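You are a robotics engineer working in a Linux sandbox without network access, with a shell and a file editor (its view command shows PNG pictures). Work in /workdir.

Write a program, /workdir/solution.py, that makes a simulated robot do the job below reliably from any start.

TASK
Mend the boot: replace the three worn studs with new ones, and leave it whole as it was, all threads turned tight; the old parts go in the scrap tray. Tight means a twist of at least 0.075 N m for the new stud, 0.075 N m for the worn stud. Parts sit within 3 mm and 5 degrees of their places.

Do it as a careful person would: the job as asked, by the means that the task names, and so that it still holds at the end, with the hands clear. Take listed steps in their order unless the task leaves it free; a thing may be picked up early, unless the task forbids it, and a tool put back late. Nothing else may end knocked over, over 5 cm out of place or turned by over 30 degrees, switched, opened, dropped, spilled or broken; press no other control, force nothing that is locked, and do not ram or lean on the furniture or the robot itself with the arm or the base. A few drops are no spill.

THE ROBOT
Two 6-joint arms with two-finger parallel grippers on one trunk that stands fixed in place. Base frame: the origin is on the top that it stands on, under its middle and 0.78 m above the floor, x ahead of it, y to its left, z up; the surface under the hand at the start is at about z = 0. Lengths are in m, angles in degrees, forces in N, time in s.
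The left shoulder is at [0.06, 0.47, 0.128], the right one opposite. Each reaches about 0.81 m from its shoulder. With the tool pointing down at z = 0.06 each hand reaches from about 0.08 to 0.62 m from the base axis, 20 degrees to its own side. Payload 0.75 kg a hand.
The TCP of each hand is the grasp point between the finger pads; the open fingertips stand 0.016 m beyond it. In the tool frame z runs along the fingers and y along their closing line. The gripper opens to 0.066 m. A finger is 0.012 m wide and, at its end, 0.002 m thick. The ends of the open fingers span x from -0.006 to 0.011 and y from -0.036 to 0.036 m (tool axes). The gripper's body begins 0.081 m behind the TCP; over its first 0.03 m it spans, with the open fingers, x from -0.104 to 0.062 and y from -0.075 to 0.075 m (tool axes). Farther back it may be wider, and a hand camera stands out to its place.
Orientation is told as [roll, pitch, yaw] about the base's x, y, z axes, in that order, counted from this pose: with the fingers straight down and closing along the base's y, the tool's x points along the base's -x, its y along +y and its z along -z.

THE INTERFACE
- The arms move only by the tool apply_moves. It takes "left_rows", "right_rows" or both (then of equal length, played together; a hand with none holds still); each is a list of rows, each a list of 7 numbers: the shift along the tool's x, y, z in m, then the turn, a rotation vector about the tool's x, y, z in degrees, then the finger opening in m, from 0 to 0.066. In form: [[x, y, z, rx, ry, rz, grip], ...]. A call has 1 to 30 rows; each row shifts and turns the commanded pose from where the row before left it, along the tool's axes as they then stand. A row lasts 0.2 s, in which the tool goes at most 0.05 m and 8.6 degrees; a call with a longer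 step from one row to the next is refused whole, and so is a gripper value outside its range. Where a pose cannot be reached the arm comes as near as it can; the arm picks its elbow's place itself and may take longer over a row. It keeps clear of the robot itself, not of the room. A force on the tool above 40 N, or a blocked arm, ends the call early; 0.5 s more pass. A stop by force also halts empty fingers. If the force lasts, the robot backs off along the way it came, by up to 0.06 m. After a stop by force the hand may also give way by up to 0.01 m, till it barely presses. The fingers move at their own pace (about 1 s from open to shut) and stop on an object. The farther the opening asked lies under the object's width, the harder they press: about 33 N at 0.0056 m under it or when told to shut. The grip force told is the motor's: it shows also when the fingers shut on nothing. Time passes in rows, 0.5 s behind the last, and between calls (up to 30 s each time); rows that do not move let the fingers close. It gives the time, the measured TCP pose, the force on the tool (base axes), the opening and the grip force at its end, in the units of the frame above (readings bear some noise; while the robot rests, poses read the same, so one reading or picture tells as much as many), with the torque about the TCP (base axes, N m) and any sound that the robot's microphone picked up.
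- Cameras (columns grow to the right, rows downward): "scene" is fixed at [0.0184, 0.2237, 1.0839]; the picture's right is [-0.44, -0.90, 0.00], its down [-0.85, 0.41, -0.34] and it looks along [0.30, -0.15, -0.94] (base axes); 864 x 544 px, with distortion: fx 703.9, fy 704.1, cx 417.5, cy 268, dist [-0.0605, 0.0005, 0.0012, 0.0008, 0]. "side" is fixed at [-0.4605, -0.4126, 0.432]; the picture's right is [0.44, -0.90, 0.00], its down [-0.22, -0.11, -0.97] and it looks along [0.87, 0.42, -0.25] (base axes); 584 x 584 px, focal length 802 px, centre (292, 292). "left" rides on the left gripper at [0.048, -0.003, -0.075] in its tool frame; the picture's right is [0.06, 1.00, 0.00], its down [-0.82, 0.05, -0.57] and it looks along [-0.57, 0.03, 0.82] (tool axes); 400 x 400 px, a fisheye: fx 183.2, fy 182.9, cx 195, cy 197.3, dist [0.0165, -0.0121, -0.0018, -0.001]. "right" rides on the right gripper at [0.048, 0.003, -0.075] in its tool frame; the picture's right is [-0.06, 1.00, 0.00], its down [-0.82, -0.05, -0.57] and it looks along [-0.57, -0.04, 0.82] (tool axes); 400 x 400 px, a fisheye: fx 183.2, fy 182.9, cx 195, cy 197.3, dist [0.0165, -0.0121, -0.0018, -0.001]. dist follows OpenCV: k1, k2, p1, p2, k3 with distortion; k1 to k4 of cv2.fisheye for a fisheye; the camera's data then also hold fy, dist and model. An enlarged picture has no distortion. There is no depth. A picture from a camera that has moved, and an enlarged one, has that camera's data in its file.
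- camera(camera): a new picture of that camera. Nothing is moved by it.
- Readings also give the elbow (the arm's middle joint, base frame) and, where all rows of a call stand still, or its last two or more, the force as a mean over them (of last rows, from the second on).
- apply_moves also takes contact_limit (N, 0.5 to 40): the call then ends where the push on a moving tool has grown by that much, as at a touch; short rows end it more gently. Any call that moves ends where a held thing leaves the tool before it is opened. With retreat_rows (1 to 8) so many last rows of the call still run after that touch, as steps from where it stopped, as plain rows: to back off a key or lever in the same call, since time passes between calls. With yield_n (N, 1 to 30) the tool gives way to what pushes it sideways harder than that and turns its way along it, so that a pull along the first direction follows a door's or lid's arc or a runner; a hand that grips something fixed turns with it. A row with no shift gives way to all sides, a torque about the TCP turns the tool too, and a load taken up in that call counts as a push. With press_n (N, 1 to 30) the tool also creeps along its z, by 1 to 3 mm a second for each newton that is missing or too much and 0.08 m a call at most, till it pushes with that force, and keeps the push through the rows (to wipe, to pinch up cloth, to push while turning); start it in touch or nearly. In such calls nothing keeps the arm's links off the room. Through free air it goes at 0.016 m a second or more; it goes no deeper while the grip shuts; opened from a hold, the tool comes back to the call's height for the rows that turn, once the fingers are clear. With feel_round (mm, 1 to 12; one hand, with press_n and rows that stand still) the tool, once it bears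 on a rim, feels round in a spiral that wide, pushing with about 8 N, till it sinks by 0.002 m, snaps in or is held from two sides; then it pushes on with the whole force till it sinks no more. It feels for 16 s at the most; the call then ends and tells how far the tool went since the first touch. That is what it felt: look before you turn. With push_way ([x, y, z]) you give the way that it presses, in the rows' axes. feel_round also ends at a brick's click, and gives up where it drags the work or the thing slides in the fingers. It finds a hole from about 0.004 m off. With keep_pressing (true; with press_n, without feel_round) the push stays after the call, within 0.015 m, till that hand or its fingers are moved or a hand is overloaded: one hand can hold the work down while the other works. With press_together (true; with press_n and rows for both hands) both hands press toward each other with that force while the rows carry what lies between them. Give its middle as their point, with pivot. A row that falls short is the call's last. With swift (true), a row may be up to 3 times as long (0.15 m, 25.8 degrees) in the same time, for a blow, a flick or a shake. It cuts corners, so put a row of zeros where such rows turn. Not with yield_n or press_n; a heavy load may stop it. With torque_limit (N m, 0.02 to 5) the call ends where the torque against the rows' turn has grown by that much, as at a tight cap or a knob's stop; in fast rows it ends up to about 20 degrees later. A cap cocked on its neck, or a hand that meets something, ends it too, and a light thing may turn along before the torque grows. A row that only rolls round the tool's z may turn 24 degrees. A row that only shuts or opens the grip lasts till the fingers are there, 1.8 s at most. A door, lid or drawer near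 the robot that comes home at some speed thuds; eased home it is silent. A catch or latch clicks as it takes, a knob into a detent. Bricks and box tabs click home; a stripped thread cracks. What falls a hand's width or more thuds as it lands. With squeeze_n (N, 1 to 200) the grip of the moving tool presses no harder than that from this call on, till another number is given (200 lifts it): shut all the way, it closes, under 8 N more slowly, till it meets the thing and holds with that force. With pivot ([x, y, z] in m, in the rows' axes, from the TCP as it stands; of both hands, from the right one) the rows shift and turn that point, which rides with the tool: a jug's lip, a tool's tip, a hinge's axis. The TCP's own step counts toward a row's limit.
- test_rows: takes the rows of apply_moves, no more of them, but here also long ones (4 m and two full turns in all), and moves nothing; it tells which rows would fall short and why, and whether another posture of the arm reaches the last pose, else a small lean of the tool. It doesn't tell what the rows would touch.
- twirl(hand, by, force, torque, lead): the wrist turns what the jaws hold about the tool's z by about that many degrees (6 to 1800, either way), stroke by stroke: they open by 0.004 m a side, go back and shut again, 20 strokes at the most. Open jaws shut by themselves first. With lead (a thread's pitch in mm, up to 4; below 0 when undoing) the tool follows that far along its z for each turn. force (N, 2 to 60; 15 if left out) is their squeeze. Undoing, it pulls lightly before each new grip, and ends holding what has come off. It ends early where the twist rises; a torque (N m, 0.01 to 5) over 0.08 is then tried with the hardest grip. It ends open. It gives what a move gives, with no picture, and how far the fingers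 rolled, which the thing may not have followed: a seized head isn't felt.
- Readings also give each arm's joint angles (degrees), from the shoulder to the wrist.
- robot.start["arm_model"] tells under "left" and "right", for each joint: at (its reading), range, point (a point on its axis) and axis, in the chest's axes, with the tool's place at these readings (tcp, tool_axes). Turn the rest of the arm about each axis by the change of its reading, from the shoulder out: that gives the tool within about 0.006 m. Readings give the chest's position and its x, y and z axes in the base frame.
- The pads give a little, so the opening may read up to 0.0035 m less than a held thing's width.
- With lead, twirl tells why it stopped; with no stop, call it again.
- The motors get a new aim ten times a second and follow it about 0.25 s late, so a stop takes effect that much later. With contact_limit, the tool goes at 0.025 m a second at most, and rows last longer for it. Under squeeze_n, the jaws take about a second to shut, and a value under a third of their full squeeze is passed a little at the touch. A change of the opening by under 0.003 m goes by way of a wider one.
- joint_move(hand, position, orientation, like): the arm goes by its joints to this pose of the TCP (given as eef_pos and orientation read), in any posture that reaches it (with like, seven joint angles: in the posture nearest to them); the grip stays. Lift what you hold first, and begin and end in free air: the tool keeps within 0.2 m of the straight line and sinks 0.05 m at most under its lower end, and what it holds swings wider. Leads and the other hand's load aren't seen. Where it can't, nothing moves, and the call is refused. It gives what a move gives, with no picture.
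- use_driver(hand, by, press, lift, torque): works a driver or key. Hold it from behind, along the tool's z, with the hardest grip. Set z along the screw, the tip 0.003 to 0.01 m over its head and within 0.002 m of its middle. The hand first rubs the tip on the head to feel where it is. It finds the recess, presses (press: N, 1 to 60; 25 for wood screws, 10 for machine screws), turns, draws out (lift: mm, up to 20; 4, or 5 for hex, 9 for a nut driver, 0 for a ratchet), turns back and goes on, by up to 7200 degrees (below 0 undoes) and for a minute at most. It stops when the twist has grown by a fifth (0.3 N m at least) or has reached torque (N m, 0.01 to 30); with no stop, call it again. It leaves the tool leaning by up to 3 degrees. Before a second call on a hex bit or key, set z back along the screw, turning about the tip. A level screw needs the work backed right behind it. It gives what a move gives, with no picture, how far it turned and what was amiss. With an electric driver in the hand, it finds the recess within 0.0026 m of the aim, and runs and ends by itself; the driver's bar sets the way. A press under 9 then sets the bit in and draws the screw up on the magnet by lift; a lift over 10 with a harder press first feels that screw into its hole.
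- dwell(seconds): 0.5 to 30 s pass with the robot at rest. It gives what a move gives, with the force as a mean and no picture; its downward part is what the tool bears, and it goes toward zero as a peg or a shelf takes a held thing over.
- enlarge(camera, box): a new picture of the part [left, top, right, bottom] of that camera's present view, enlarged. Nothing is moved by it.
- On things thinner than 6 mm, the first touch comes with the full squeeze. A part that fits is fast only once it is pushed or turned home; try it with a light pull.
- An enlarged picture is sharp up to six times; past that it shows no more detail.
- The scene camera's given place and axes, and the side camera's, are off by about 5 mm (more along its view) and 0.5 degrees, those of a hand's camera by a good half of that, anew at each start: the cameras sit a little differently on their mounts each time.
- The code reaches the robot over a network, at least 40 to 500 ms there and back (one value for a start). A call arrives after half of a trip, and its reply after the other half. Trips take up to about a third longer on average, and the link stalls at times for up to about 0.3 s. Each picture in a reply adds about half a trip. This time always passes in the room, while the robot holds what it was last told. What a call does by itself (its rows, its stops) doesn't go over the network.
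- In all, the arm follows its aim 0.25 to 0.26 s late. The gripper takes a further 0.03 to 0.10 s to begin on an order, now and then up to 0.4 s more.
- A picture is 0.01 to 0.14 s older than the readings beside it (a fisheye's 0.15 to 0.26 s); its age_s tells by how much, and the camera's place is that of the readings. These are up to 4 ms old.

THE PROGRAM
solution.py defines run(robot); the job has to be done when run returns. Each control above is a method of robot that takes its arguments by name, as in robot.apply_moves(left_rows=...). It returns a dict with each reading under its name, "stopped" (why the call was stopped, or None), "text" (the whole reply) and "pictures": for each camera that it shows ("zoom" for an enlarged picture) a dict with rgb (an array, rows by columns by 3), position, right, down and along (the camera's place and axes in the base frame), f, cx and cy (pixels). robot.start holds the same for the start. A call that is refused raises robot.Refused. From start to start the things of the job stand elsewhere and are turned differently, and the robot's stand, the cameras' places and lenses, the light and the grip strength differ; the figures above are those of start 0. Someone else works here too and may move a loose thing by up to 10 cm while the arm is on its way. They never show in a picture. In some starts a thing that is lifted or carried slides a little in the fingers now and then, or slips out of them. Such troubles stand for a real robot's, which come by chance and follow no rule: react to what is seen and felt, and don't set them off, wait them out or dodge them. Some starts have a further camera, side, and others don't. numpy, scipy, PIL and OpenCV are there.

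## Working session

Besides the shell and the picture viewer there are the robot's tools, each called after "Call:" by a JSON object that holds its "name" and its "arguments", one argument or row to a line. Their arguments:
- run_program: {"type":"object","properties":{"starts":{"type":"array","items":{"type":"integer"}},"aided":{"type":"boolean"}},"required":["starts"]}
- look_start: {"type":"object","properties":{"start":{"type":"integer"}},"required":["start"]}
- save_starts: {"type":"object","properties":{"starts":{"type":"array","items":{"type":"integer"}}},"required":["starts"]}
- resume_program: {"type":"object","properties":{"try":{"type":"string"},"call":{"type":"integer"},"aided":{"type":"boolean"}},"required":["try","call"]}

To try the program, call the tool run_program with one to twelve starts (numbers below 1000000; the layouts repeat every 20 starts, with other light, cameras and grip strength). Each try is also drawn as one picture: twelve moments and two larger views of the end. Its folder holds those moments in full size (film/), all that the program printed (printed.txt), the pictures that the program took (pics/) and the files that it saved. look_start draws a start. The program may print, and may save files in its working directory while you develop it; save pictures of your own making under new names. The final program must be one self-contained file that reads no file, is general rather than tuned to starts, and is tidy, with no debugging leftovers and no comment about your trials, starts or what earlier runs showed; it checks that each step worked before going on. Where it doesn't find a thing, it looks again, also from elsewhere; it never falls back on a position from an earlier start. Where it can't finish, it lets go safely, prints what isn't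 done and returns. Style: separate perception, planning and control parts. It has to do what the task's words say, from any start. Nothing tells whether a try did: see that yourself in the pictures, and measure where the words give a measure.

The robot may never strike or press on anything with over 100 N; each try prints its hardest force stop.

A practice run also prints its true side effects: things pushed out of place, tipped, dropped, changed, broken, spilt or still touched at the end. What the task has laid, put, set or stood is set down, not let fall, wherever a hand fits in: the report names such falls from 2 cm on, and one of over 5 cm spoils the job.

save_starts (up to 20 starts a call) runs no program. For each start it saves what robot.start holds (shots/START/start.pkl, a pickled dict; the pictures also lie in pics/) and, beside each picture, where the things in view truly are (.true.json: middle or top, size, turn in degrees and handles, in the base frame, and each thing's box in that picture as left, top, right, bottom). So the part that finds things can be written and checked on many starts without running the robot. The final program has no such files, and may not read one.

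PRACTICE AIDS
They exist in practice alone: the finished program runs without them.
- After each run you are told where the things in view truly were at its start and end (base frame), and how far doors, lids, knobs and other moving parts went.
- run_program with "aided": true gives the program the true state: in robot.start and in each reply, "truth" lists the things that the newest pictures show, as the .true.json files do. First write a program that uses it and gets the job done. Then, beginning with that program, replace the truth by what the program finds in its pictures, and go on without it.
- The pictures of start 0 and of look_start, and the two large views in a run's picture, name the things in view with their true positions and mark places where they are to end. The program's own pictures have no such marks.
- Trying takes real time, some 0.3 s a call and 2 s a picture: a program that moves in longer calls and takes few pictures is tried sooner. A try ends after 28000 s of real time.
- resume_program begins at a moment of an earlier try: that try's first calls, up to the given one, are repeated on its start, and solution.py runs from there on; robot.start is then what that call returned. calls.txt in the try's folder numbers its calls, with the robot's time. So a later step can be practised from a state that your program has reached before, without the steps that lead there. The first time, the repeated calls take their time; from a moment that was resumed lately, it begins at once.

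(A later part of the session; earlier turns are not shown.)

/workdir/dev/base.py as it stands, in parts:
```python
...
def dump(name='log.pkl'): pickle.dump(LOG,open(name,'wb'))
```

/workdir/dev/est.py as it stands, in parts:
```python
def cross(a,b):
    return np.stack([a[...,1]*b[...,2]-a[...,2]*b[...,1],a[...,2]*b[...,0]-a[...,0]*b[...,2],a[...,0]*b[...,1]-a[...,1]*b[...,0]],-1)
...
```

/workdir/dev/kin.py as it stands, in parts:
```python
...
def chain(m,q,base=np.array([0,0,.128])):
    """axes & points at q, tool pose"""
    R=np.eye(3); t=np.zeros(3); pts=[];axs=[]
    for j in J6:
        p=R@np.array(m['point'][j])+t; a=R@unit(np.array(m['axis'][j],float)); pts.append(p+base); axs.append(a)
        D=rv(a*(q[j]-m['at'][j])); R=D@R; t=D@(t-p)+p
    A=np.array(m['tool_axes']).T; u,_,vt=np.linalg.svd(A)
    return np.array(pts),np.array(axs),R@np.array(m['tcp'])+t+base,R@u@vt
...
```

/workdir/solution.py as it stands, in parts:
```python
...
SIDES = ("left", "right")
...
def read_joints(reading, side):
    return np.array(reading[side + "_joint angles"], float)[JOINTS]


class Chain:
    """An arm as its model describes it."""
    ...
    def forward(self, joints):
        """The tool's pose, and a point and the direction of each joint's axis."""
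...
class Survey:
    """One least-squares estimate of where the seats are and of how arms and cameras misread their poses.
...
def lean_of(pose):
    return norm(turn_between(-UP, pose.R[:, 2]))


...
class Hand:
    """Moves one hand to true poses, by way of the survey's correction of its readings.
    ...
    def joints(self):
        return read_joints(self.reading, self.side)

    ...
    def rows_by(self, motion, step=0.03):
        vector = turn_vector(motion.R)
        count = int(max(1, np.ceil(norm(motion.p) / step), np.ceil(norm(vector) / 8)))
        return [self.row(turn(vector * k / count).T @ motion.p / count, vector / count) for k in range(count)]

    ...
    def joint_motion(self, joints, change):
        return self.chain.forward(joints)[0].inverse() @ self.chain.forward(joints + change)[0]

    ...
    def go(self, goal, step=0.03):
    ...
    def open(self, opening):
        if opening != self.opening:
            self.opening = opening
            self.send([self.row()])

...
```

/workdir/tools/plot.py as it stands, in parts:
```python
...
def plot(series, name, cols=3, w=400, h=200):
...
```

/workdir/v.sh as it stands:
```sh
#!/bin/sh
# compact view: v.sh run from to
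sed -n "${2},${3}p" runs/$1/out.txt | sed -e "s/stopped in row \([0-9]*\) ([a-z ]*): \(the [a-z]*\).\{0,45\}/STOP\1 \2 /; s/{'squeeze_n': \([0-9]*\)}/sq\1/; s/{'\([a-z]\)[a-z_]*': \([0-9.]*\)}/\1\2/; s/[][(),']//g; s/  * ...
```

```bash
cd /workdir && cat > dev/k2.py <<'EOF'
import sys; sys.path.insert(0,'/workdir')
from solution import *
L=pickle.load(open(sys.argv[1]+'/d.pkl','rb'))
st=pickle.load(open('shots/0/start.pkl','rb'))
import itertools
for side in SIDES:
    ch=Chain(st,side); print(side)
    for tag,grp in itertools.groupby(L,key=lambda l:l[0]):
        Q=[];Z=[];T_=[]
        for _,rows,r in grp:
            q=read_joints(r,side); T,P,A=ch.forward(q); p=np.array(r[side+'_eef_pos'])
            F=np.array(r[side+'_contact_force']); M=np.array(r[side+'_ft_torque'])
            T_.append([(np.cross(T.p-pp,F)+M)@a for pp,a in zip(P,A)]); Q.append(q); Z.append(p[2]*1e3)
        Q=np.array(Q);T_=np.array(T_)
        f=lambda v,fmt='%.1f':' '.join(fmt%x for x in v)
        print(tag,'| z',f(Z,'%.0f'),'| sh',f(Q[:,1]),'| el',f(Q[:,2]),'| tel',f(T_[:,2]))
EOF
python3 dev/k2.py runs/019_start0
```

```text
left
z1 | z 206 206 206 | sh 40.2 40.2 40.2 | el 33.4 33.3 33.3 | tel 2.5 2.3 2.1
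r20 | z 206 206 204 204 207 204 205 205 202 203 203 197 203 201 200 202 | sh 40.5 40.6 40.6 40.6 40.7 40.7 40.7 40.8 40.8 40.8 40.8 40.8 40.8 40.8 40.8 40.8 | el 32.7 32.6 32.8 32.9 32.3 32.9 32.6 32.3 33.1 32.7 32.8 34.0 32.9 33.2 33.5 33.1 | tel 2.2 1.6 -0.3 -0.1 1.9 1.9 2.0 -1.5 -1.5 2.0 0.9 -0.3 1.6 -2.0 -2.2 -1.7
r1 | z 203 198 203 201 203 203 202 201 202 201 201 202 | sh 40.8 40.8 40.8 40.8 40.8 40.8 40.8 40.7 40.7 40.7 40.7 40.7 | el 32.8 33.8 32.8 33.4 32.9 32.9 33.1 33.3 33.2 33.4 33.2 33.0 | tel 2.2 -1.8 1.6 -0.8 1.9 -1.3 -2.1 -2.2 2.0 -2.0 2.0 2.0
tiny | z 203 203 203 203 203 204 204 204 204 204 204 204 | sh 40.7 40.7 40.8 40.8 40.8 40.8 40.8 40.8 40.8 40.8 40.8 40.8 | el 33.0 32.9 32.9 32.9 32.9 32.8 32.8 32.8 32.8 32.8 32.7 32.7 | tel 2.0 2.0 1.7 1.5 1.3 1.3 1.4 1.3 0.9 1.2 1.0 1.1
half | z 202 | sh 40.8 | el 33.2 | tel -1.7
r276 | z 202 205 200 198 200 202 202 201 201 204 202 204 | sh 40.9 40.9 40.9 40.8 40.8 40.8 40.8 40.8 40.8 40.8 40.8 40.8 | el 32.8 32.4 33.2 33.8 33.4 33.2 33.1 33.3 33.2 32.8 33.0 32.8 | tel 1.4 -0.6 1.4 -2.0 -2.0 0.8 -2.2 -1.7 2.1 1.6 -0.5 0.3
r276z | z 202 201 203 205 203 204 199 195 | sh 40.8 40.7 40.7 40.8 40.9 40.9 40.8 40.8 | el 33.0 33.4 33.0 32.5 32.6 32.4 33.5 34.3 | tel 0.8 -2.0 -1.7 2.5 2.0 -0.4 -0.5 1.0
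r276t | z 200 202 197 203 200 204 203 207 | sh 40.8 40.8 40.7 40.7 40.7 40.7 40.8 40.8 | el 33.4 33.2 34.3 33.0 33.5 32.8 33.0 32.2 | tel -2.3 -0.2 -2.6 1.2 1.6 -0.5 1.2 -0.9
r276s | z 201 200 200 202 203 201 204 207 | sh 40.7 40.7 40.7 40.7 40.7 40.7 40.7 40.7 | el 33.3 33.5 33.6 33.3 33.1 33.5 32.9 32.2 | tel 1.2 -2.0 -2.1 -1.7 0.2 1.4 0.5 -0.2
same | z 201 199 201 201 204 201 204 200 203 203 202 202 | sh 40.7 40.7 40.7 40.7 40.7 40.7 40.7 40.7 40.7 40.7 40.7 40.7 | el 33.4 33.7 33.4 33.4 32.8 33.4 32.7 33.5 33.0 33.0 33.3 33.2 | tel -1.4 1.6 -0.3 2.1 0.7 0.4 2.2 -0.1 1.7 1.9 -0.7 0.4
sameb | z 204 200 204 202 202 202 202 202 202 203 203 203 | sh 40.7 40.7 40.7 40.7 40.7 40.7 40.7 40.6 40.6 40.7 40.7 40.6 | el 32.9 33.7 32.9 33.3 33.2 33.4 33.4 33.3 33.4 33.1 33.1 33.1 | tel -1.8 -1.0 -0.0 -1.7 -1.3 -1.8 -1.5 -1.6 0.8 1.9 2.1 -0.7
half | z 204 | sh 40.6 | el 32.9 | tel -0.7
r8 | z 204 201 205 207 203 202 201 203 | sh 40.6 40.6 40.6 40.8 40.9 40.8 40.8 40.8 | el 33.0 33.6 32.7 32.1 32.8 32.9 33.1 32.8 | tel 2.1 -2.0 0.6 -0.4 -0.1 1.9 -2.2 1.7
r8y | z 206 202 201 202 202 205 203 201 | sh 40.8 40.8 40.8 40.8 40.8 40.8 40.7 40.7 | el 32.2 33.1 33.3 33.0 33.1 32.6 33.0 33.4 | tel 1.7 0.3 -1.7 1.7 1.5 2.1 -1.8 -2.2
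right
z1 | z 266 266 266 | sh 28.7 28.7 28.7 | el 41.3 41.3 41.2 | tel 1.6 1.5 1.4
r20 | z 266 266 265 265 265 262 263 263 264 261 261 261 261 262 261 261 | sh 29.0 29.0 29.0 29.0 29.0 29.0 29.0 29.0 29.1 29.1 29.1 29.1 29.1 29.1 29.0 29.0 | el 40.8 40.8 40.9 40.9 40.9 41.5 41.3 41.3 41.1 41.6 41.5 41.5 41.5 41.4 41.5 41.6 | tel 2.5 0.6 -0.0 -0.0 -0.1 -0.9 -0.1 0.2 -1.3 0.4 2.1 1.3 0.5 1.9 -1.9 -0.2
r1 | z 261 260 260 260 261 261 261 261 261 261 261 261 | sh 29.1 29.0 29.0 29.0 29.0 29.0 29.0 29.0 29.0 29.0 29.0 29.0 | el 41.6 41.8 41.8 41.8 41.7 41.7 41.8 41.8 41.7 41.7 41.7 41.7 | tel 0.6 -1.9 0.2 0.9 0.9 0.6 -0.6 -0.9 1.0 1.0 0.3 -0.7
tiny | z 261 261 261 261 261 261 261 261 261 261 261 261 | sh 29.0 29.0 29.0 29.0 29.0 29.0 29.0 29.0 29.0 29.0 28.9 28.9 | el 41.7 41.8 41.8 41.8 41.8 41.8 41.8 41.8 41.8 41.8 41.8 41.8 | tel -1.0 -0.6 -0.7 -0.6 -0.5 -0.7 -0.3 -0.5 -0.2 -0.5 -0.4 -0.7
half | z 262 | sh 29.0 | el 41.4 | tel 0.7
r276 | z 264 262 263 264 262 263 260 264 262 262 262 263 | sh 29.0 29.0 29.0 29.1 29.0 29.1 29.0 29.1 29.1 29.1 29.1 29.1 | el 41.2 41.4 41.2 41.0 41.4 41.2 41.9 41.1 41.3 41.3 41.4 41.3 | tel -1.2 0.7 -1.4 1.1 -1.1 0.3 -1.4 -0.9 -1.2 -0.9 0.2 -1.5
r276z | z 263 263 262 262 261 263 262 262 | sh 29.1 29.1 29.1 29.1 29.1 29.1 29.1 29.1 | el 41.2 41.2 41.3 41.3 41.6 41.2 41.4 41.3 | tel -1.3 -1.7 -1.5 -1.4 -1.1 -1.4 0.2 0.3
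r276t | z 260 262 261 263 263 262 261 263 | sh 29.1 29.1 29.1 29.1 29.1 29.1 29.1 29.1 | el 41.7 41.3 41.4 41.2 41.0 41.2 41.5 41.1 | tel -1.6 -0.1 0.9 -1.3 -0.9 -0.3 -1.1 -1.8
r276s | z 262 262 261 263 261 261 260 262 | sh 29.1 29.1 29.1 29.2 29.1 29.1 29.1 29.1 | el 41.4 41.3 41.4 40.9 41.5 41.4 41.7 41.3 | tel -1.6 0.7 0.2 0.4 -1.6 0.1 -2.2 -0.1
same | z 261 262 263 263 262 262 261 261 261 261 260 261 | sh 29.1 29.1 29.2 29.2 29.1 29.1 29.1 29.1 29.1 29.1 29.1 29.1 | el 41.4 41.2 41.1 41.0 41.3 41.3 41.4 41.5 41.5 41.5 41.7 41.6 | tel -1.5 0.4 0.7 0.8 -1.4 -0.6 -0.8 -0.5 -1.8 -1.0 -1.5 -0.5
sameb | z 261 261 261 261 261 261 261 261 261 261 261 261 | sh 29.1 29.1 29.1 29.1 29.1 29.1 29.1 29.1 29.1 29.1 29.1 29.1 | el 41.5 41.5 41.5 41.5 41.5 41.5 41.6 41.5 41.6 41.5 41.5 41.5 | tel 1.8 0.2 1.7 0.0 1.4 -0.3 -2.1 1.7 -0.2 1.5 -0.3 1.8
half | z 262 | sh 29.1 | el 41.4 | tel -0.1
r8 | z 261 262 260 260 261 262 262 262 | sh 29.1 29.1 29.0 29.0 29.0 29.1 29.1 29.0 | el 41.7 41.4 41.9 41.9 41.7 41.3 41.3 41.5 | tel -0.0 -0.4 1.0 -0.2 -0.2 0.1 0.4 -1.8
r8y | z 261 261 261 261 261 261 261 261 | sh 29.0 29.0 29.0 29.0 29.0 29.0 28.9 28.9 | el 41.8 41.7 41.8 41.7 41.8 41.8 41.8 41.8 | tel -2.1 -0.2 -0.1 0.0 -0.1 -0.1 0.2 -0.3
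```

```bash
cd /workdir && for s in 200 201 202 203 204 205 207 210 216 219 228 233; do echo "$s $(grep -E 'at mouth' runs/017_start$s/out.txt | sed 's/ *at mouth//; s/  */ /g' | tr -d '\n') | $(grep -E 'finger' runs/017_start$s/out.txt | grep -v TROUBLE| sed 's/ *finger//; s/  */ /g' | head -2| tr -d '\n')"; done; n=$(grep -n "at mouth" runs/017_start204/out.txt | head -1 | cut -d: -f1); grep -E "LOOK|held" runs/017_start204/out.txt | sed 's/  */ /g' | cut -c1-210;  sh v.sh 017_start204 $((n-4)) $((n+18)) | cut -c1-130
```

```text
200  [-0.2 -0.2 5.6] [-2.2 0.1 5.4] [-1.7 1. 5.3] |  0.8538348 [ 2.4 -2.1 0.3] 0.7446469 [3. 3.7 0.1]
201  [-0.4 0.8 4.3] |  0.8168508 [-1.3 5.2 1.2] 0.916199 [-0.6 1. -0.8]
202  [-0.6 -0.7 3.9] [-0.9 0. 4.6] [-0.1 0.5 4.9] |  0.8925212 [0.2 6.1 2.6] 0.7982592 [ 1.5 5.6 -1.6]
203  [-1.1 0.8 5.6] [-0.2 -0.3 5.7] |  0.8453962 [-2.7 0.5 -1.3] 0.9249779 [-2.3 1. -1.8]
204  [-0.1 -0.1 6.4] |  0.8232913 [-0.1 0.1 -0. ] 0.9061735 [-1.2 -4.3 1.1]
205  [-0.2 -1.5 5.3] |  0.84032696 [-0.1 -2.2 -0.9] 0.90777916 [-0.7 -2.5 0.7]
207  [ 1. -1.6 5.2] |  0.8652131 [ 0.5 -0.8 -0.1] 0.9126585 [ 0.3 1.2 -0.4]
210  [-0.1 1.1 5.4] [-0.2 0.5 4.6] |  0.8023524 [ 3.6 -1.9 1.1] 0.9025884 [ 3.4 -0.3 1.8]
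216  [ 0.3 -0.4 5. ] [0. 0.6 5.6] [0.3 0. 3.5] |  0.90346736 [-0.1 -3.4 -1.4] 0.9076439 [-1.3 -3.5 0.9]
219  [-0.1 0.1 5. ] [-0. 0.6 4.1] [-1.4 -2.3 4.2] |  0.9302365 [-1.2 2.1 0.2] 0.91860163 [-1.2 -0.4 -0.5]
228  [-0.5 0.1 6.6] |  0.822178 [-2.6 2.4 -0.6] 0.91699255 [-2. 1.8 -1.9]
233  [-0.7 -0.4 5. ] [1.9 1.1 4.4] [ 0.4 -2.5 6.1] |  0.8551604 [-1.6 1.1 -0.4] 0.82522804 [-1.9 -2.8 0. ]
 LOOK left vis [0, 1, 2, 3, 4, 5, 6, 7, 8] 8n:0.2 6n:0.2 7n:0.0 1w:0.3 5wZ:0.0/-2.1 4wZ:0.0/0.5 own [ 0. 0. 0. -0. 0. -0.] lev 133.5 19.7 brd [-0. -0. 0.]
 LOOK left vis [0, 2, 4, 5, 6, 7, 8] 6n:0.2 7n:0.1 8nZ:0.0/-0.9 5wZ:0.0/-2.0 4wZ:0.0/1.1 2n:0.0 0n:0.1 own [-0.2 -0. -0. -0. 0. 0.1] lev 133.1 20.3 brd [-0. 0. 0.]
 LOOK left vis [4, 6, 7, 8] 6n:0.2 7n:0.1 8nZ:0.0/3.0 4s:0.2 own [-0. -0. 0. -0. 0. 0.] lev 132.7 18.4 brd [ 0.1 0.1 -0.1]
 LOOK left vis [6, 7, 8] 8nZ:0.0/0.3 7nZ:0.0/0.7 6nZ:0.0/1.1 own [ 0. -0. -0.1 -0.1 -0. 0.1] lev 134.9 21.1 brd [-0.3 0.3 -0.1]
 LOOK left vis [0, 3, 4, 5, 6, 7] 7n:0.9 6n:0.8 4sZ:0.0/0.5 1w:0.1 5wZ:0.1/1.9 0n:0.3 own [ 0. -0. 0. 0. 0. 0.] lev 135.1 21.1 brd [-0.3 0.8 -0.2]
 held 0.598 [-0.2 -0. 19.8] [ 0.3 -0.4 0. ] guess [-0.2 0.1 19.5] [-0.2 0.3 0. ]
 LOOK left vis [2, 6, 7] 2nZ:0.0/-0.7 6nZ:0.1/3.0 7nZ:0.2/-1.4 own [-0.1 0.2 -0.2 0. -0.1 -0. ] lev 135.5 21.6 brd [-0.1 0.5 -0.2]
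 held 0.561 [ 0.1 -0.2 19.8] [ 0.8 1.1 -0. ] guess [-0.2 -0. 19.8] [ 0.3 -0.4 0. ]
 #123 t221 l n5 360.9 137.1 150.6 L0.9 w-156 el75 g15.5 F 0.9 -0.3 2.6 Tz -0.00 new 0.359 0.135 0.158 -132.0 1 
 #124 t222 l n3 360.9 136.7 146.9 L1.4 w-156 el75 g15.5 F -4.9 4.1 0.2 Tz 0.00 new 0.36 0.135 0.154 -132.0 0 
 #125 t224 l n3 361. 136.7 146.8 L1.4 w-156 el75 g15.5 F -3.5 3.4 4.6 Tz -0.01 new 0.36 0.135 0.154 -132.0 0 
 #126 t225 l n3 361. 136.7 146.7 L1.4 w-156 el75 g15.5 F -4.7 4.4 9.9 Tz 0.00 new 0.36 0.135 0.154 -132.0 0 
 at mouth -0.1 -0.1 6.4
 #127 t228 l n12 361.2 136.9 146.2 L1.7 w-67 el75 g15.5 F -1. -0.2 12. Tz -0.02 new 0.36 0.135 0.153 138.0 0 
 #128 t229 l n1 sq200 361.3 136.9 146.2 L1.7 w-67 el75 g15.5 F -2.3 3.3 9.9 Tz 0.01 new 0.36 0.135 0.153 137.0 0 
 #129 t231 l n5 361.2 136.8 146.2 L1.7 w-66 el75 g15.5 F 4.3 -4.2 -2.3 Tz 0.01 new 0.36 0.135 0.153 137.0 0 
 #130 t233 l n3 361.2 136.8 146.2 L1.6 w-66 el75 g15.5 F 5.4 -7.4 -1. Tz -0.02 new 0.36 0.135 0.153 137.0 0 
 #131 t234 l n3 361.1 136.8 146.2 L1.5 w-66 el75 g15.5 F 6.1 -7.6 -6.8 Tz -0.03 new 0.36 0.135 0.153 137.0 0 
 #132 t236 l n3 361.1 136.8 146.3 L1.4 w-66 el75 g15.5 F 6.9 -8.6 -9.4 Tz -0.02 new 0.36 0.135 0.153 137.0 0 
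 #133 t237 l n3 361.1 136.8 146.3 L1.3 w-66 el75 g15.5 F 9.1 -10.6 -12. Tz 0.03 new 0.36 0.135 0.153 137.0 0 
 #134 t238 l n1 361.1 136.8 146.3 L1.3 w-66 el75 g15.5 F 6.4 -6.2 -4.1 Tz -0.01 new 0.36 0.135 0.153 137.0 0 
 #135 t240 l n1 361.1 136.8 146.3 L1.3 w-66 el75 g28.6 F -0.9 0.7 -0.7 Tz -0.01 
 #136 t242 l n3 360.8 137.4 146.4 L1.5 w-126 el75 g28.6 F 1.3 -3. -1.5 Tz -0.02 
 settle 0 0.4 -0.6 0.3 1.67
 #137 t244 l n1 sq20 361.3 137.8 146.7 L1.4 w-126 el75 g15.6 F 2.9 -3.1 0.8 Tz -0.00 new 0.36 0.135 0.153 138.0 0 
 #138 t248 l n13 t0.07 360. 136.9 146.3 L1.5 w150 el76 g16.0 F 1.9 -2.2 0. Tz 0.02 new 0.36 0.135 0.153 -139.0 0 
 done 365
 #139 t249 l n1 360.5 137.6 146.9 L1.5 w150 el76 g28.5 F 1.7 -3.6 -0.6 Tz -0.04 
 #140 t253 l n14 360.8 136.6 147.6 L1.2 w-150 el75 g28.5 F 4.9 -5.2 1.9 Tz 0.02 
 settle 0 0.4 0.2 -1.7 1.3
 #141 t254 l n1 sq20 360.9 136.7 147.7 L1.1 w-150 el75 g15.7 F 0.3 -0.4 -0.3 Tz -0.00 new 0.36 0.135 0.153 -138.0 0 
```

```bash
cd /workdir && for s in 207 219 233; do echo "--- $s"; n=$(wc -l < runs/017_start$s/out.txt); sh v.sh 017_start$s $((n-25)) $n | grep -v MOVED | cut -c1-150; done
```

```text
--- 207
 LOOK left vis 2 6 6nZ:0.0/-0.2 2nZ:0.0/-0.2 own -0.2 0.1 -0.2 -0. 0. 0. lev 137.1 22.9 brd 0.2 -0.5 -0.1
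 held 0.554 -0.7 0.2 20.7 1. 0. -0. guess 0. 0.1 19.4 1.2 -0.8 0. 
 #109 t177 l n3 355.2 135.3 163. L1.8 w-155 el76 g15.8 F -4.6 4.8 -2.8 Tz -0.02 new 0.361 0.135 0.169 -134.0 2 
 settle 1 -0.7 -0.5 -2.1 0.419
 #110 t178 l n2 355.7 134.8 153.6 L1.1 w-155 el76 g15.8 F -5.2 5. -1.8 Tz 0.00 new 0.361 0.135 0.159 -134.0 0 
 #111 t179 l n1 355.8 134.8 153.6 L1.1 w-155 el76 g15.8 F -2.3 1.8 0.1 Tz -0.01 new 0.361 0.134 0.159 -134.0 0 
 #112 t180 l n1 354.1 133.2 152.9 L1.7 w-155 el76 g15.8 F -3.3 4.3 -1.7 Tz -0.02 new 0.36 0.133 0.159 -133.0 1 
 #113 t181 l n1 355. 133.9 152.7 L1.5 w-155 el76 g15.8 F -1.5 3.3 -0.7 Tz 0.04 new 0.361 0.134 0.159 -133.0 1 
 #114 t182 l n1 355.7 134.6 152.8 L1.3 w-155 el76 g15.8 F -1.4 1.2 0.2 Tz 0.01 new 0.361 0.134 0.159 -134.0 1 
 #115 t183 l n1 354.7 134.9 152.9 L1.5 w-155 el76 g15.8 F -4.1 4.1 -1.6 Tz -0.01 new 0.36 0.135 0.159 -133.0 1 
 #116 t183 l n1 354.4 134.3 153. L1.8 w-155 el76 g15.8 F -3. 2.6 -0.7 Tz 0.02 new 0.36 0.134 0.159 -133.0 1 
 settle 7 0.4 0.1 -0.1 0.93
 #117 t185 l n3 355.6 133.3 150.4 L1.7 w-155 el76 g15.8 F -3.1 3. -0.7 Tz 0.00 new 0.361 0.133 0.156 -133.0 1 
 #118 t186 l n3 355.9 132.9 149.1 L1.7 w-155 el76 g15.8 F -0.6 2. 0.2 Tz 0.04 new 0.362 0.133 0.155 -133.0 1 
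 #119 t187 l n3 355.9 132.8 148. L1.8 w-155 el76 g15.8 F -4.7 5.6 3.8 Tz -0.00 new 0.362 0.133 0.154 -133.0 1 
 #120 t188 l n3 356.1 132.6 148. L1.8 w-155 el75 g15.8 F -4.3 4.7 8.4 Tz 0.01 new 0.362 0.132 0.154 -133.0 1 
 at mouth 1. -1.6 5.2
 #121 t191 l n12 356.8 132.5 148.4 L1.7 w-65 el75 g15.8 F -0.6 1.1 10.3 Tz -0.01 new 0.363 0.132 0.154 137.0 2 
 #122 t192 l n1 sq200 356.8 132.4 148.4 L1.7 w-65 el75 g15.8 F 0.2 0.1 10.6 Tz 0.01 new 0.363 0.132 0.154 137.0 2 
 #123 t194 l n5 356.8 132.4 148.4 L1.6 w-65 el75 g15.8 F 6.4 -6.4 3.8 Tz 0.00 new 0.363 0.132 0.154 137.0 2 
 #124 t195 l n3 356.5 132.9 148.7 L1.6 w-65 el76 g15.8 F 4.7 -6.4 1.5 Tz -0.03 new 0.362 0.132 0.155 137.0 2 
 #125 t196 l n3 355.8 133.3 151.7 L1.6 w-65 el76 g15.8 F 3.2 -4.7 -1.3 Tz -0.01 new 0.362 0.133 0.158 137.0 2 
 #126 t198 l n3 355.4 133.9 156.1 L1.7 w-65 el76 g15.8 F 4. -5.5 1.3 Tz 0.01 new 0.361 0.134 0.162 137.0 2 
TROUBLE a new stud did not catch its thread
--- 219
 LOOK left vis 4 4nZ:0.0/0.4 own -0. 0.1 -0. 0. 0. 0. lev 139.1 24.9 brd 0.7 -0.5 0.2
 held 0.545 -1.2 0.3 20.9 0.4 -0.1 0. guess -0.9 0.3 20.1 0.2 -1.6 0. 
 #469 t756 l n3 350.4 -4.4 164. L4.9 w-158 el34 g15.4 F -2.3 5.1 -2.3 Tz 0.03 new 0.352 -0.002 0.169 -143.0 3 
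 settle 1 -0. 0.9 -1. 0.97
 #470 t758 l n2 350.5 -3. 154.5 L3.4 w-157 el34 g15.4 F -5.8 9.1 -3.7 Tz 0.02 new 0.353 -0.001 0.159 -143.0 1 
 #471 t758 l n2 350.2 -3.4 149. L3.2 w-157 el35 g15.4 F 8.2 -13.3 3.6 Tz -0.05 new 0.352 -0.001 0.154 -143.0 0 
 #472 t760 l n2 350.1 -3.3 149.2 L3.4 w-157 el36 g15.4 F 6.3 -10.4 1.9 Tz 0.02 new 0.352 -0.001 0.154 -143.0 0 
 #473 t760 l n1 350.4 -4.2 159.4 L4.9 w-158 el36 g15.4 F 5. -8.8 1.6 Tz 0.01 new 0.352 -0.002 0.164 -143.0 2 
 #474 t762 l n3 351.4 -4.3 161.7 L4.9 w-158 el35 g15.4 F -5.5 10.3 -4. Tz -0.02 new 0.353 -0.002 0.167 -143.0 2 
 #475 t763 l n2 352.5 -3.2 156.1 L3.9 w-157 el34 g15.4 F -4.4 7.9 -2.9 Tz 0.04 new 0.354 -0.001 0.161 -143.0 1 
 #476 t764 l n1 350.6 -4.3 155. L3.7 w-158 el34 g15.4 F -2.1 4.3 -0.7 Tz -0.01 new 0.353 -0.002 0.16 -143.0 1 
 settle 7 -0. 0.4 0.1 0.348
 #477 t765 l n3 349.5 -5.8 153.5 L3.8 w-158 el34 g15.4 F 1.2 -1.1 3.4 Tz -0.01 new 0.351 -0.003 0.158 -143.0 1 
 #478 t766 l n3 349.2 -6.2 149.4 L3.5 w-158 el34 g15.4 F -3.3 5.3 -0.6 Tz -0.02 new 0.351 -0.004 0.154 -143.0 0 
 #479 t767 l n3 349.3 -6.3 149.3 L3.2 w-158 el33 g15.4 F -5.5 9.1 1.8 Tz -0.01 new 0.351 -0.004 0.154 -143.0 0 
 #480 t769 l n3 349.3 -6.4 149.2 L3.4 w-158 el34 g15.4 F -1.6 3. 7.7 Tz -0.01 new 0.351 -0.004 0.154 -143.0 0 
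 at mouth -1.4 -2.3 4.2
 #481 t772 l n12 348.7 -7.6 149.3 L3.6 w-68 el34 g15.4 F 3. -3.4 11.2 Tz 0.05 new 0.351 -0.005 0.154 127.0 5 
 #482 t773 l n1 sq200 348.6 -7.6 149.4 L3.6 w-68 el34 g15.4 F -1.4 1.3 8. Tz 0.02 new 0.351 -0.005 0.154 127.0 5 
 #483 t774 l n3 348.6 -7.5 149.4 L3.5 w-68 el34 g15.4 F -4.3 7.1 1.8 Tz -0.01 new 0.351 -0.005 0.154 127.0 5 
 #484 t775 l n3 348.7 -7.5 149.4 L3.2 w-68 el33 g15.4 F 4.3 -7.2 9.7 Tz 0.02 new 0.351 -0.005 0.154 127.0 5 
 #485 t777 l n5 347.9 -6. 149.7 L3.2 w-68 el34 g15.4 F 1.4 -2. -1.9 Tz 0.03 new 0.35 -0.004 0.154 127.0 5 
 #486 t778 l n3 347.9 -5.4 152.9 L3.3 w-68 el34 g15.4 F 1.6 -2.3 -1.6 Tz 0.01 new 0.35 -0.003 0.158 127.0 5 
TROUBLE a new stud did not catch its thread
--- 233
 #484 t778 l n12 359.5 27.5 206.2 L3.8 w-151 el30 g15.6 F 2.9 -6.2 2.7 Tz 0.00 new 0.36 0.033 0.205 -140.0 4 
 #485 t779 l n2 357.4 30.7 179.8 L1.7 w-152 el38 g15.6 F 8. -11.6 3.3 Tz -0.04 new 0.358 0.036 0.179 -139.0 2 
 LOOK left vis 1 1nZ:0.0/-0.2 own 0. -0. -0.1 -0. -0. -0. lev 141.0 24.7 brd 0.9 -0.8 -0.1
 held 0.545 -0.6 0. 22.8 0.5 1.3 -0. guess -0.6 0.1 20.7 0.7 1.1 -0. 
 #489 t782 l n4 360.5 29.4 171.1 L0.6 w-152 el37 g15.6 F -6.4 8.3 -3.8 Tz -0.00 new 0.361 0.035 0.17 -139.0 1 
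 #490 t782 l n1 360. 28.3 167. L0.2 w-152 el36 g15.6 F -6. 9.8 -3.8 Tz 0.00 new 0.36 0.034 0.166 -139.0 1 
 #491 t783 l n1 359.3 29.2 166.5 L0.3 w-152 el36 g15.6 F 0. -1.7 1.6 Tz -0.01 new 0.36 0.035 0.166 -139.0 1 
 settle 3 0.3 0.3 0.3 0.32
 #492 t784 l n2 360.9 30.7 159.7 L1.3 w-152 el36 g15.6 F -4.1 7.2 -2.4 Tz 0.01 new 0.361 0.037 0.159 -139.0 1 
 #493 t785 l n1 360.1 29. 159.4 L1.1 w-152 el36 g15.6 F -4. 6. -1.9 Tz -0.01 new 0.36 0.035 0.159 -140.0 1 
 settle 2 -0.2 0.1 -0.7 0.341
 #494 t786 l n3 360.4 27.3 156.5 L0.9 w-152 el36 g15.6 F 2.3 -2.8 3.4 Tz 0.03 new 0.361 0.033 0.156 -140.0 1 
 #495 t788 l n3 360.1 26.7 155. L1.3 w-152 el36 g15.6 F -6. 9.7 -0.3 Tz -0.01 new 0.361 0.032 0.154 -140.0 1 
 #496 t789 l n3 360.4 26.5 155. L1.5 w-152 el35 g15.6 F -6. 9.6 2.2 Tz -0.02 new 0.361 0.032 0.154 -140.0 2 
 #497 t790 l n3 360.5 26.4 154.9 L1.3 w-152 el35 g15.6 F 1.1 -2.4 14.6 Tz -0.02 new 0.361 0.032 0.154 -140.0 2 
 at mouth 0.4 -2.5 6.1
 #498 t793 l n12 361.7 26.2 155. L1.4 w-62 el34 g15.6 F -5. 8.9 6.8 Tz 0.01 new 0.363 0.031 0.154 131.0 2 
 #499 t794 l n1 sq200 361.8 26.1 155. L1.4 w-62 el34 g15.6 F -5.6 9. 6.8 Tz 0.01 new 0.363 0.031 0.154 131.0 2 
 #500 t796 l n5 361.6 26.2 154.9 L1.0 w-62 el36 g15.6 F 6.1 -8.7 6.6 Tz -0.01 new 0.363 0.031 0.154 130.0 2 
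 #501 t797 l n3 361.5 26.3 155. L1.0 w-62 el36 g15.6 F 4.8 -6.4 1.8 Tz -0.01 new 0.363 0.032 0.154 130.0 2 
 #502 t798 l n3 361. 27.1 154.6 L1.0 w-62 el36 g15.6 F 7.9 -11.7 4. Tz -0.01 new 0.362 0.032 0.154 130.0 2 
 #503 t800 l n3 359.8 27.7 157. L1.2 w-62 el36 g15.6 F 5.5 -10.5 2.2 Tz 0.02 new 0.361 0.033 0.156 130.0 2 
 #504 t801 l n3 360.2 27.8 160.1 L0.9 w-62 el36 g15.6 F 6.4 -8.5 1.3 Tz -0.01 new 0.361 0.033 0.159 130.0 2 
TROUBLE a new stud did not catch its thread
```

```bash
cd /workdir && cat > dev/x3.py <<'EOF'
def run(robot):
    S=Survey(robot.start); H={s:Hand(robot,s,S) for s in SIDES}
    H['right'].go(H['right'].chain.forward(np.array([20,20,76,0,84,0.]))[0]); H['left'].go(H['left'].chain.forward(np.array([45,40,42,0,108,0.]))[0])
    q={s:H[s].joints.copy() for s in SIDES}; cum=np.zeros(6)
    L=[]
    Z=[0,0,0,0,0,0,.066]
    def call(tag,d,rest=0,n=1):
        nonlocal cum
        rows={}
        for s in SIDES:
            rows[s+'_rows']=sum([H[s].rows_by(H[s].joint_motion(q[s]+cum+d*k/n,d/n),.05) for k in range(n)],[])+[Z]*rest
        cum=cum+d
        r=robot.apply_moves(**rows); L.append((tag,cum.copy(),{k:v for k,v in r.items() if k!='pictures'})); pickle.dump((q,L),open('d.pkl','wb'))
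    E=np.eye(6)
    call('z',0*cum)
    for sg in (1,-1,1,-1):
        call('w',E[4]*.6*sg)
        call('z',0*cum)
        for k in range(4): call('s',E[1]*.4)
        call('s',-E[1]*1.6)
    for j,stp,n in ((4,.15,6),(3,.15,6),(0,.15,6),(1,.3,9),(2,.3,7)):
        for sg in (1,-1,-1,1):
            for k in range(n if j in(1,2) and 0 else (n+1)//2): call('ramp%d'%j,E[j]*stp*sg)
    for sg in (1,-1,1,-1):
        call('sbig',E[1]*2*sg); call('z',0*cum); call('roll',E[5]*5*sg)
    for sg in (1,-1,1,-1):
        call('sslow',E[1]*2*sg,n=10); call('z',0*cum); call('roll',E[5]*5*sg)
    for sg in (1,-1,1,-1):
        call('wslow',E[4]*.6*sg,n=6); call('z',0*cum); call('roll',E[5]*5*sg)
    call('tinyramp',E[1]*0.05,n=30)
EOF
cat src/[0-9]_*.py src/dev.py dev/x3.py > solution.py; python3 - <<'EOF'
import sys; sys.path.insert(0,'/workdir')
from solution import *
st=pickle.load(open('shots/0/start.pkl','rb'))
for s,q in (('right',[20,20,76,0,84,0.]),('left',[45,40,42,0,108,0.])):
    T=Chain(st,s).forward(np.array(q))[0]; print(T.p*1e3,lean_of(T))
EOF
```

```text
[ 489.4 -313.8  158.4] 0.056129750127506775
[414.2 115.7 164.5] 9.951860558130328
```

```bash
cd /workdir && sed -i 's/\[45,40,42,0,108,0.\]/[45,34,42,0,112,0.]/' dev/x3.py && cat src/[0-9]_*.py src/dev.py dev/x3.py > solution.py
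```

```text
(no output)
```

Call:
{"name": "run_program", "arguments": {
  "starts": [0],
  "aided": true
}}

```text
start 0: the program ran to its end; ended at 142 s after 140 calls; force stops 0; side effects: none; picture: runs/020_start0/film.png
truly, at the start (base frame, m): new stud middle [0.405, 0.035, 0.148], turned 180.0 degrees; new stud middle [0.255, 0.09, 0.032], turned 180.0 degrees; new stud middle [0.255, 0.043, 0.032], turned 180.0 degrees; new stud middle [0.35, -0.091, 0.148], turned 180.0 degrees; new stud middle [0.412, -0.151, 0.148], turned 180.0 degrees; new stud middle [0.255, -0.004, 0.032], turned 180.0 degrees; worn stud middle [0.36, 0.035, 0.145], turned 180.0 degrees; worn stud middle [0.414, -0.091, 0.145], turned 180.0 degrees; worn stud middle [0.352, -0.151, 0.145], turned 180.0 degrees; scrap tray top [0.268, -0.19, 0.016], turned 180.0 degrees; black football boot middle [0.383, -0.071, 0.078], turned 180.0 degrees; scrap tray middle [0.268, -0.19, 0.023], turned 180.0 degrees; iron last middle [0.33, -0.07, 0.051], turned 180.0 degrees; microfibre cloth middle [0.37, 0.57, 0.006]; sponge middle [0.29, 0.3, 0.016]; nail brush middle [0.45, 0.3, 0.017], turned 10.0 degrees
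truly, at the end (base frame, m): new stud middle [0.405, 0.035, 0.148], turned 180.0 degrees; new stud middle [0.255, 0.09, 0.032], turned 180.0 degrees; new stud middle [0.255, 0.043, 0.032], turned 180.0 degrees; new stud middle [0.35, -0.091, 0.148], turned 180.0 degrees; new stud middle [0.412, -0.151, 0.148], turned 180.0 degrees; new stud middle [0.255, -0.004, 0.032], turned 180.0 degrees; worn stud middle [0.36, 0.035, 0.145], turned 180.0 degrees; worn stud middle [0.414, -0.091, 0.145], turned 180.0 degrees; worn stud middle [0.352, -0.151, 0.145], turned 180.0 degrees; scrap tray top [0.268, -0.19, 0.016], turned 180.0 degrees; black football boot middle [0.383, -0.071, 0.078], turned 180.0 degrees; loafer middle [0.36, -0.42, 0.042], turned 0.0 degrees; shoe horn middle [0.65, -0.42, 0.008], turned 7.0 degrees; spray bottle trigger middle [0.616, 0.262, 0.225], turned to -0.0 degrees (shut 0.0, open 20.0); nail brush middle [0.45, 0.3, 0.017], turned 10.0 degrees; sponge middle [0.29, 0.3, 0.016]
truly, parts that move: spray bottle trigger turns from 0 (shut) to 20 (open) degrees: -0 at the start, -0 to -0 on the way, -0 at the end
```

```bash
cd /workdir && cat > dev/k3.py <<'EOF'
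import sys; sys.path.insert(0,'/workdir')
from solution import *
sys.path.insert(0,'tools'); from plot import plot
q0,L=pickle.load(open(sys.argv[1]+'/d.pkl','rb'))
st=pickle.load(open('shots/0/start.pkl','rb'))
P=[]
for j in (0,1,2,3,4):
  for side in SIDES:
    Q=np.array([read_joints(r,side) for _,_,r in L])-q0[side]; C=np.array([c for _,c,_ in L])
    P.append(('%s joint %d'%(side,j),[C[:,j],Q[:,j]]))
plot(P,'/tmp/p.png',2,900,200)
import itertools
print([(t,len(list(g))) for t,g in itertools.groupby(l[0] for l in L)][16:22],len(L))
EOF
sed -n 1,30p tools/plot.py; python3 dev/k3.py runs/020_start0
```

```text
import numpy as np, cv2
def plot(series, name, cols=3, w=400, h=200):
    rows=(len(series)+cols-1)//cols; im=np.full((rows*h,cols*w,3),255,np.uint8)
    C=[(200,0,0),(0,0,220),(0,150,0),(0,150,200),(150,0,150)]
    for k,(title,curves) in enumerate(series):
        ox,oy=(k%cols)*w,(k//cols)*h
        curves=[c if isinstance(c,tuple) else (np.arange(len(c)),c) for c in curves]
        X=np.concatenate([c[0] for c in curves]);Y=np.concatenate([c[1] for c in curves])
        fx=lambda x:ox+10+(x-X.min())/(np.ptp(X)+1e-9)*(w-20); fy=lambda y:oy+h-8-(y-Y.min())/(np.ptp(Y)+1e-9)*(h-28)
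        if Y.min()<0<Y.max(): cv2.line(im,(ox,int(fy(0))),(ox+w,int(fy(0))),(200,200,200))
        for c,col in zip(curves,C):
            P=np.stack([fx(np.array(c[0])),fy(np.array(c[1]))],1).astype(int)
            if len(c)==2: cv2.polylines(im,[P],False,col,1,cv2.LINE_AA)
            for p in P: cv2.circle(im,tuple(map(int,p)),2,col,-1)
        cv2.putText(im,'%s [%.2f,%.2f]'%(title,Y.min(),Y.max()),(ox+5,oy+14),0,.45,(0,0,0)); cv2.rectangle(im,(ox,oy),(ox+w,oy+h),(150,150,150))
    cv2.imwrite(name,im)
[('ramp1', 20), ('ramp2', 16), ('sbig', 1), ('z', 1), ('roll', 1), ('sbig', 1)] 138
```

View /tmp/p.png

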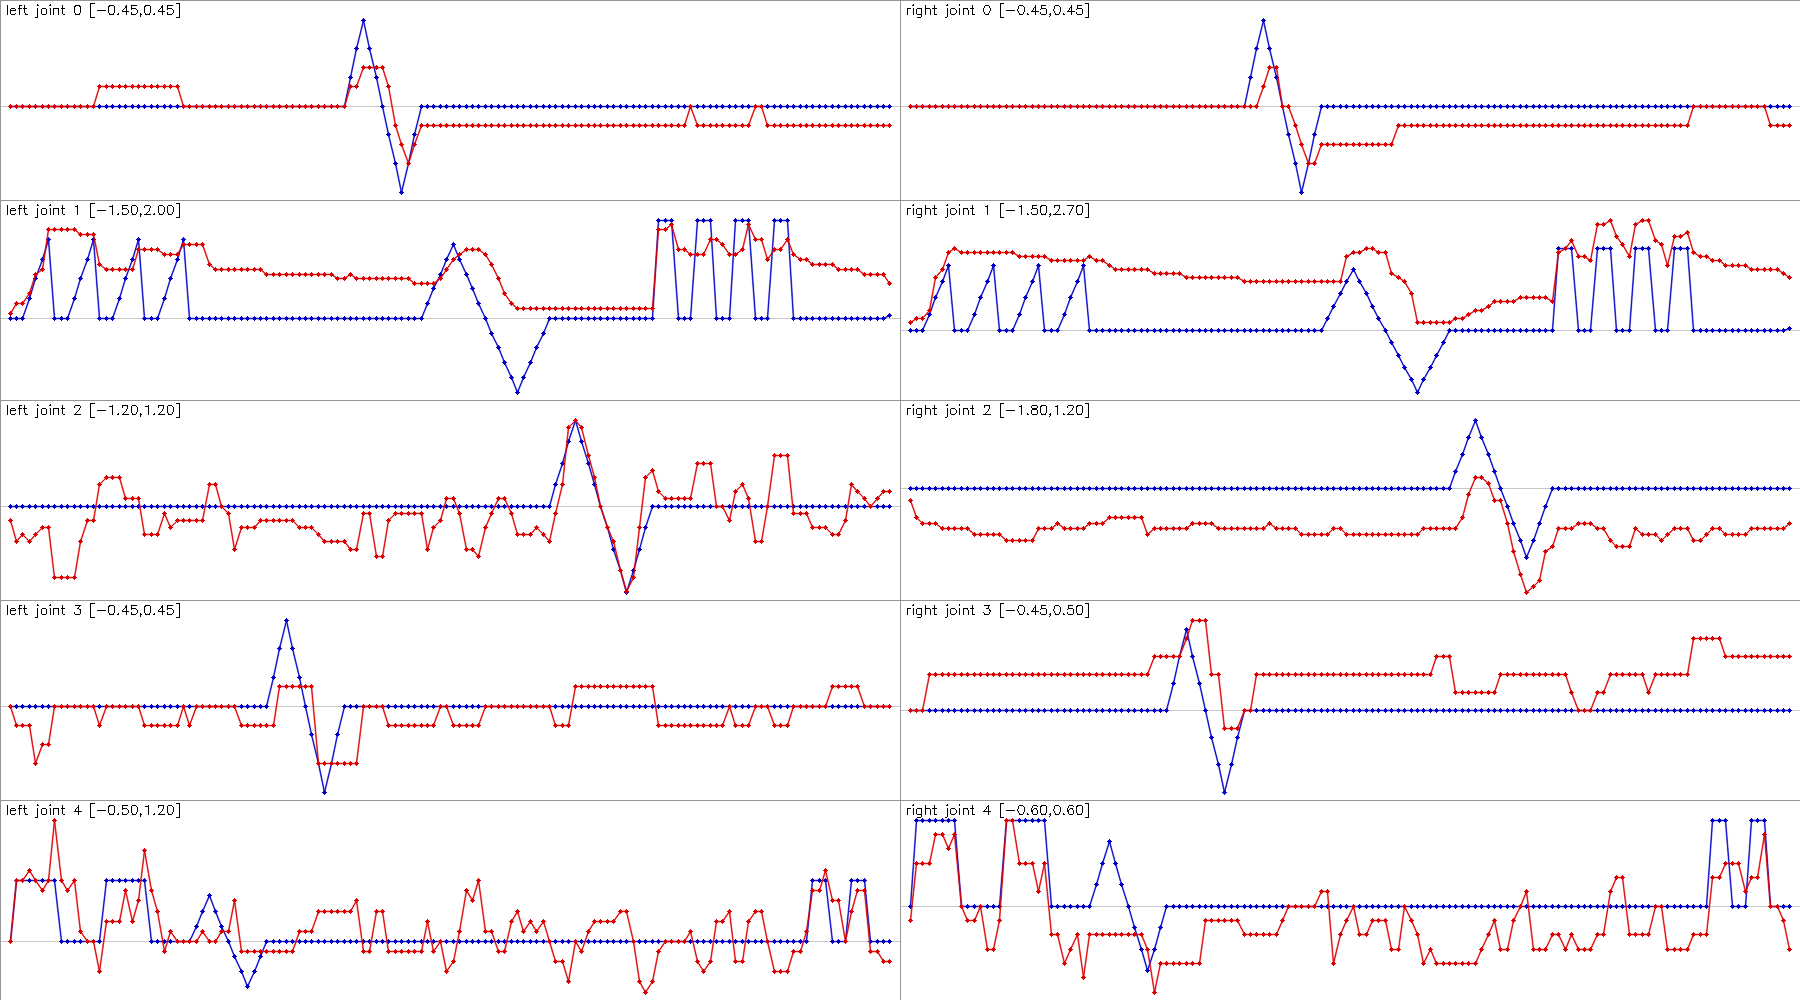

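```bash
cd /workdir && cat > dev/k4.py <<'EOF'
import sys; sys.path.insert(0,'/workdir')
from solution import *
sys.path.insert(0,'tools'); from plot import plot
q0,L=pickle.load(open(sys.argv[1]+'/d.pkl','rb'))
st=pickle.load(open('shots/0/start.pkl','rb'))
P=[]
D={}
for side in SIDES:
    ch=Chain(st,side); T_=[]
    for _,_,r in L:
        q=read_joints(r,side); T,Pp,A=ch.forward(q)
        F=np.array(r[side+'_contact_force']); M=np.array(r[side+'_ft_torque'])
        T_.append([(np.cross(T.p-pp,F)+M)@a for pp,a in zip(Pp,A)])
    Q=np.array([read_joints(r,side) for _,_,r in L])-q0[side]; C=np.array([c for _,c,_ in L])
    D[side]=(np.array(T_),Q,C)
for j in (1,2,4):
  for side in SIDES:
    T_,Q,C=D[side]
    P.append(('%s joint %d lead(blue) -torque(red) meas(green)'%(side,j),[C[:,j]-Q[:,j],-T_[:,j],Q[:,j]]))
plot(P,'/tmp/p.png',2,900,280)
EOF
python3 dev/k4.py runs/020_start0
```

```text
(no output)
```

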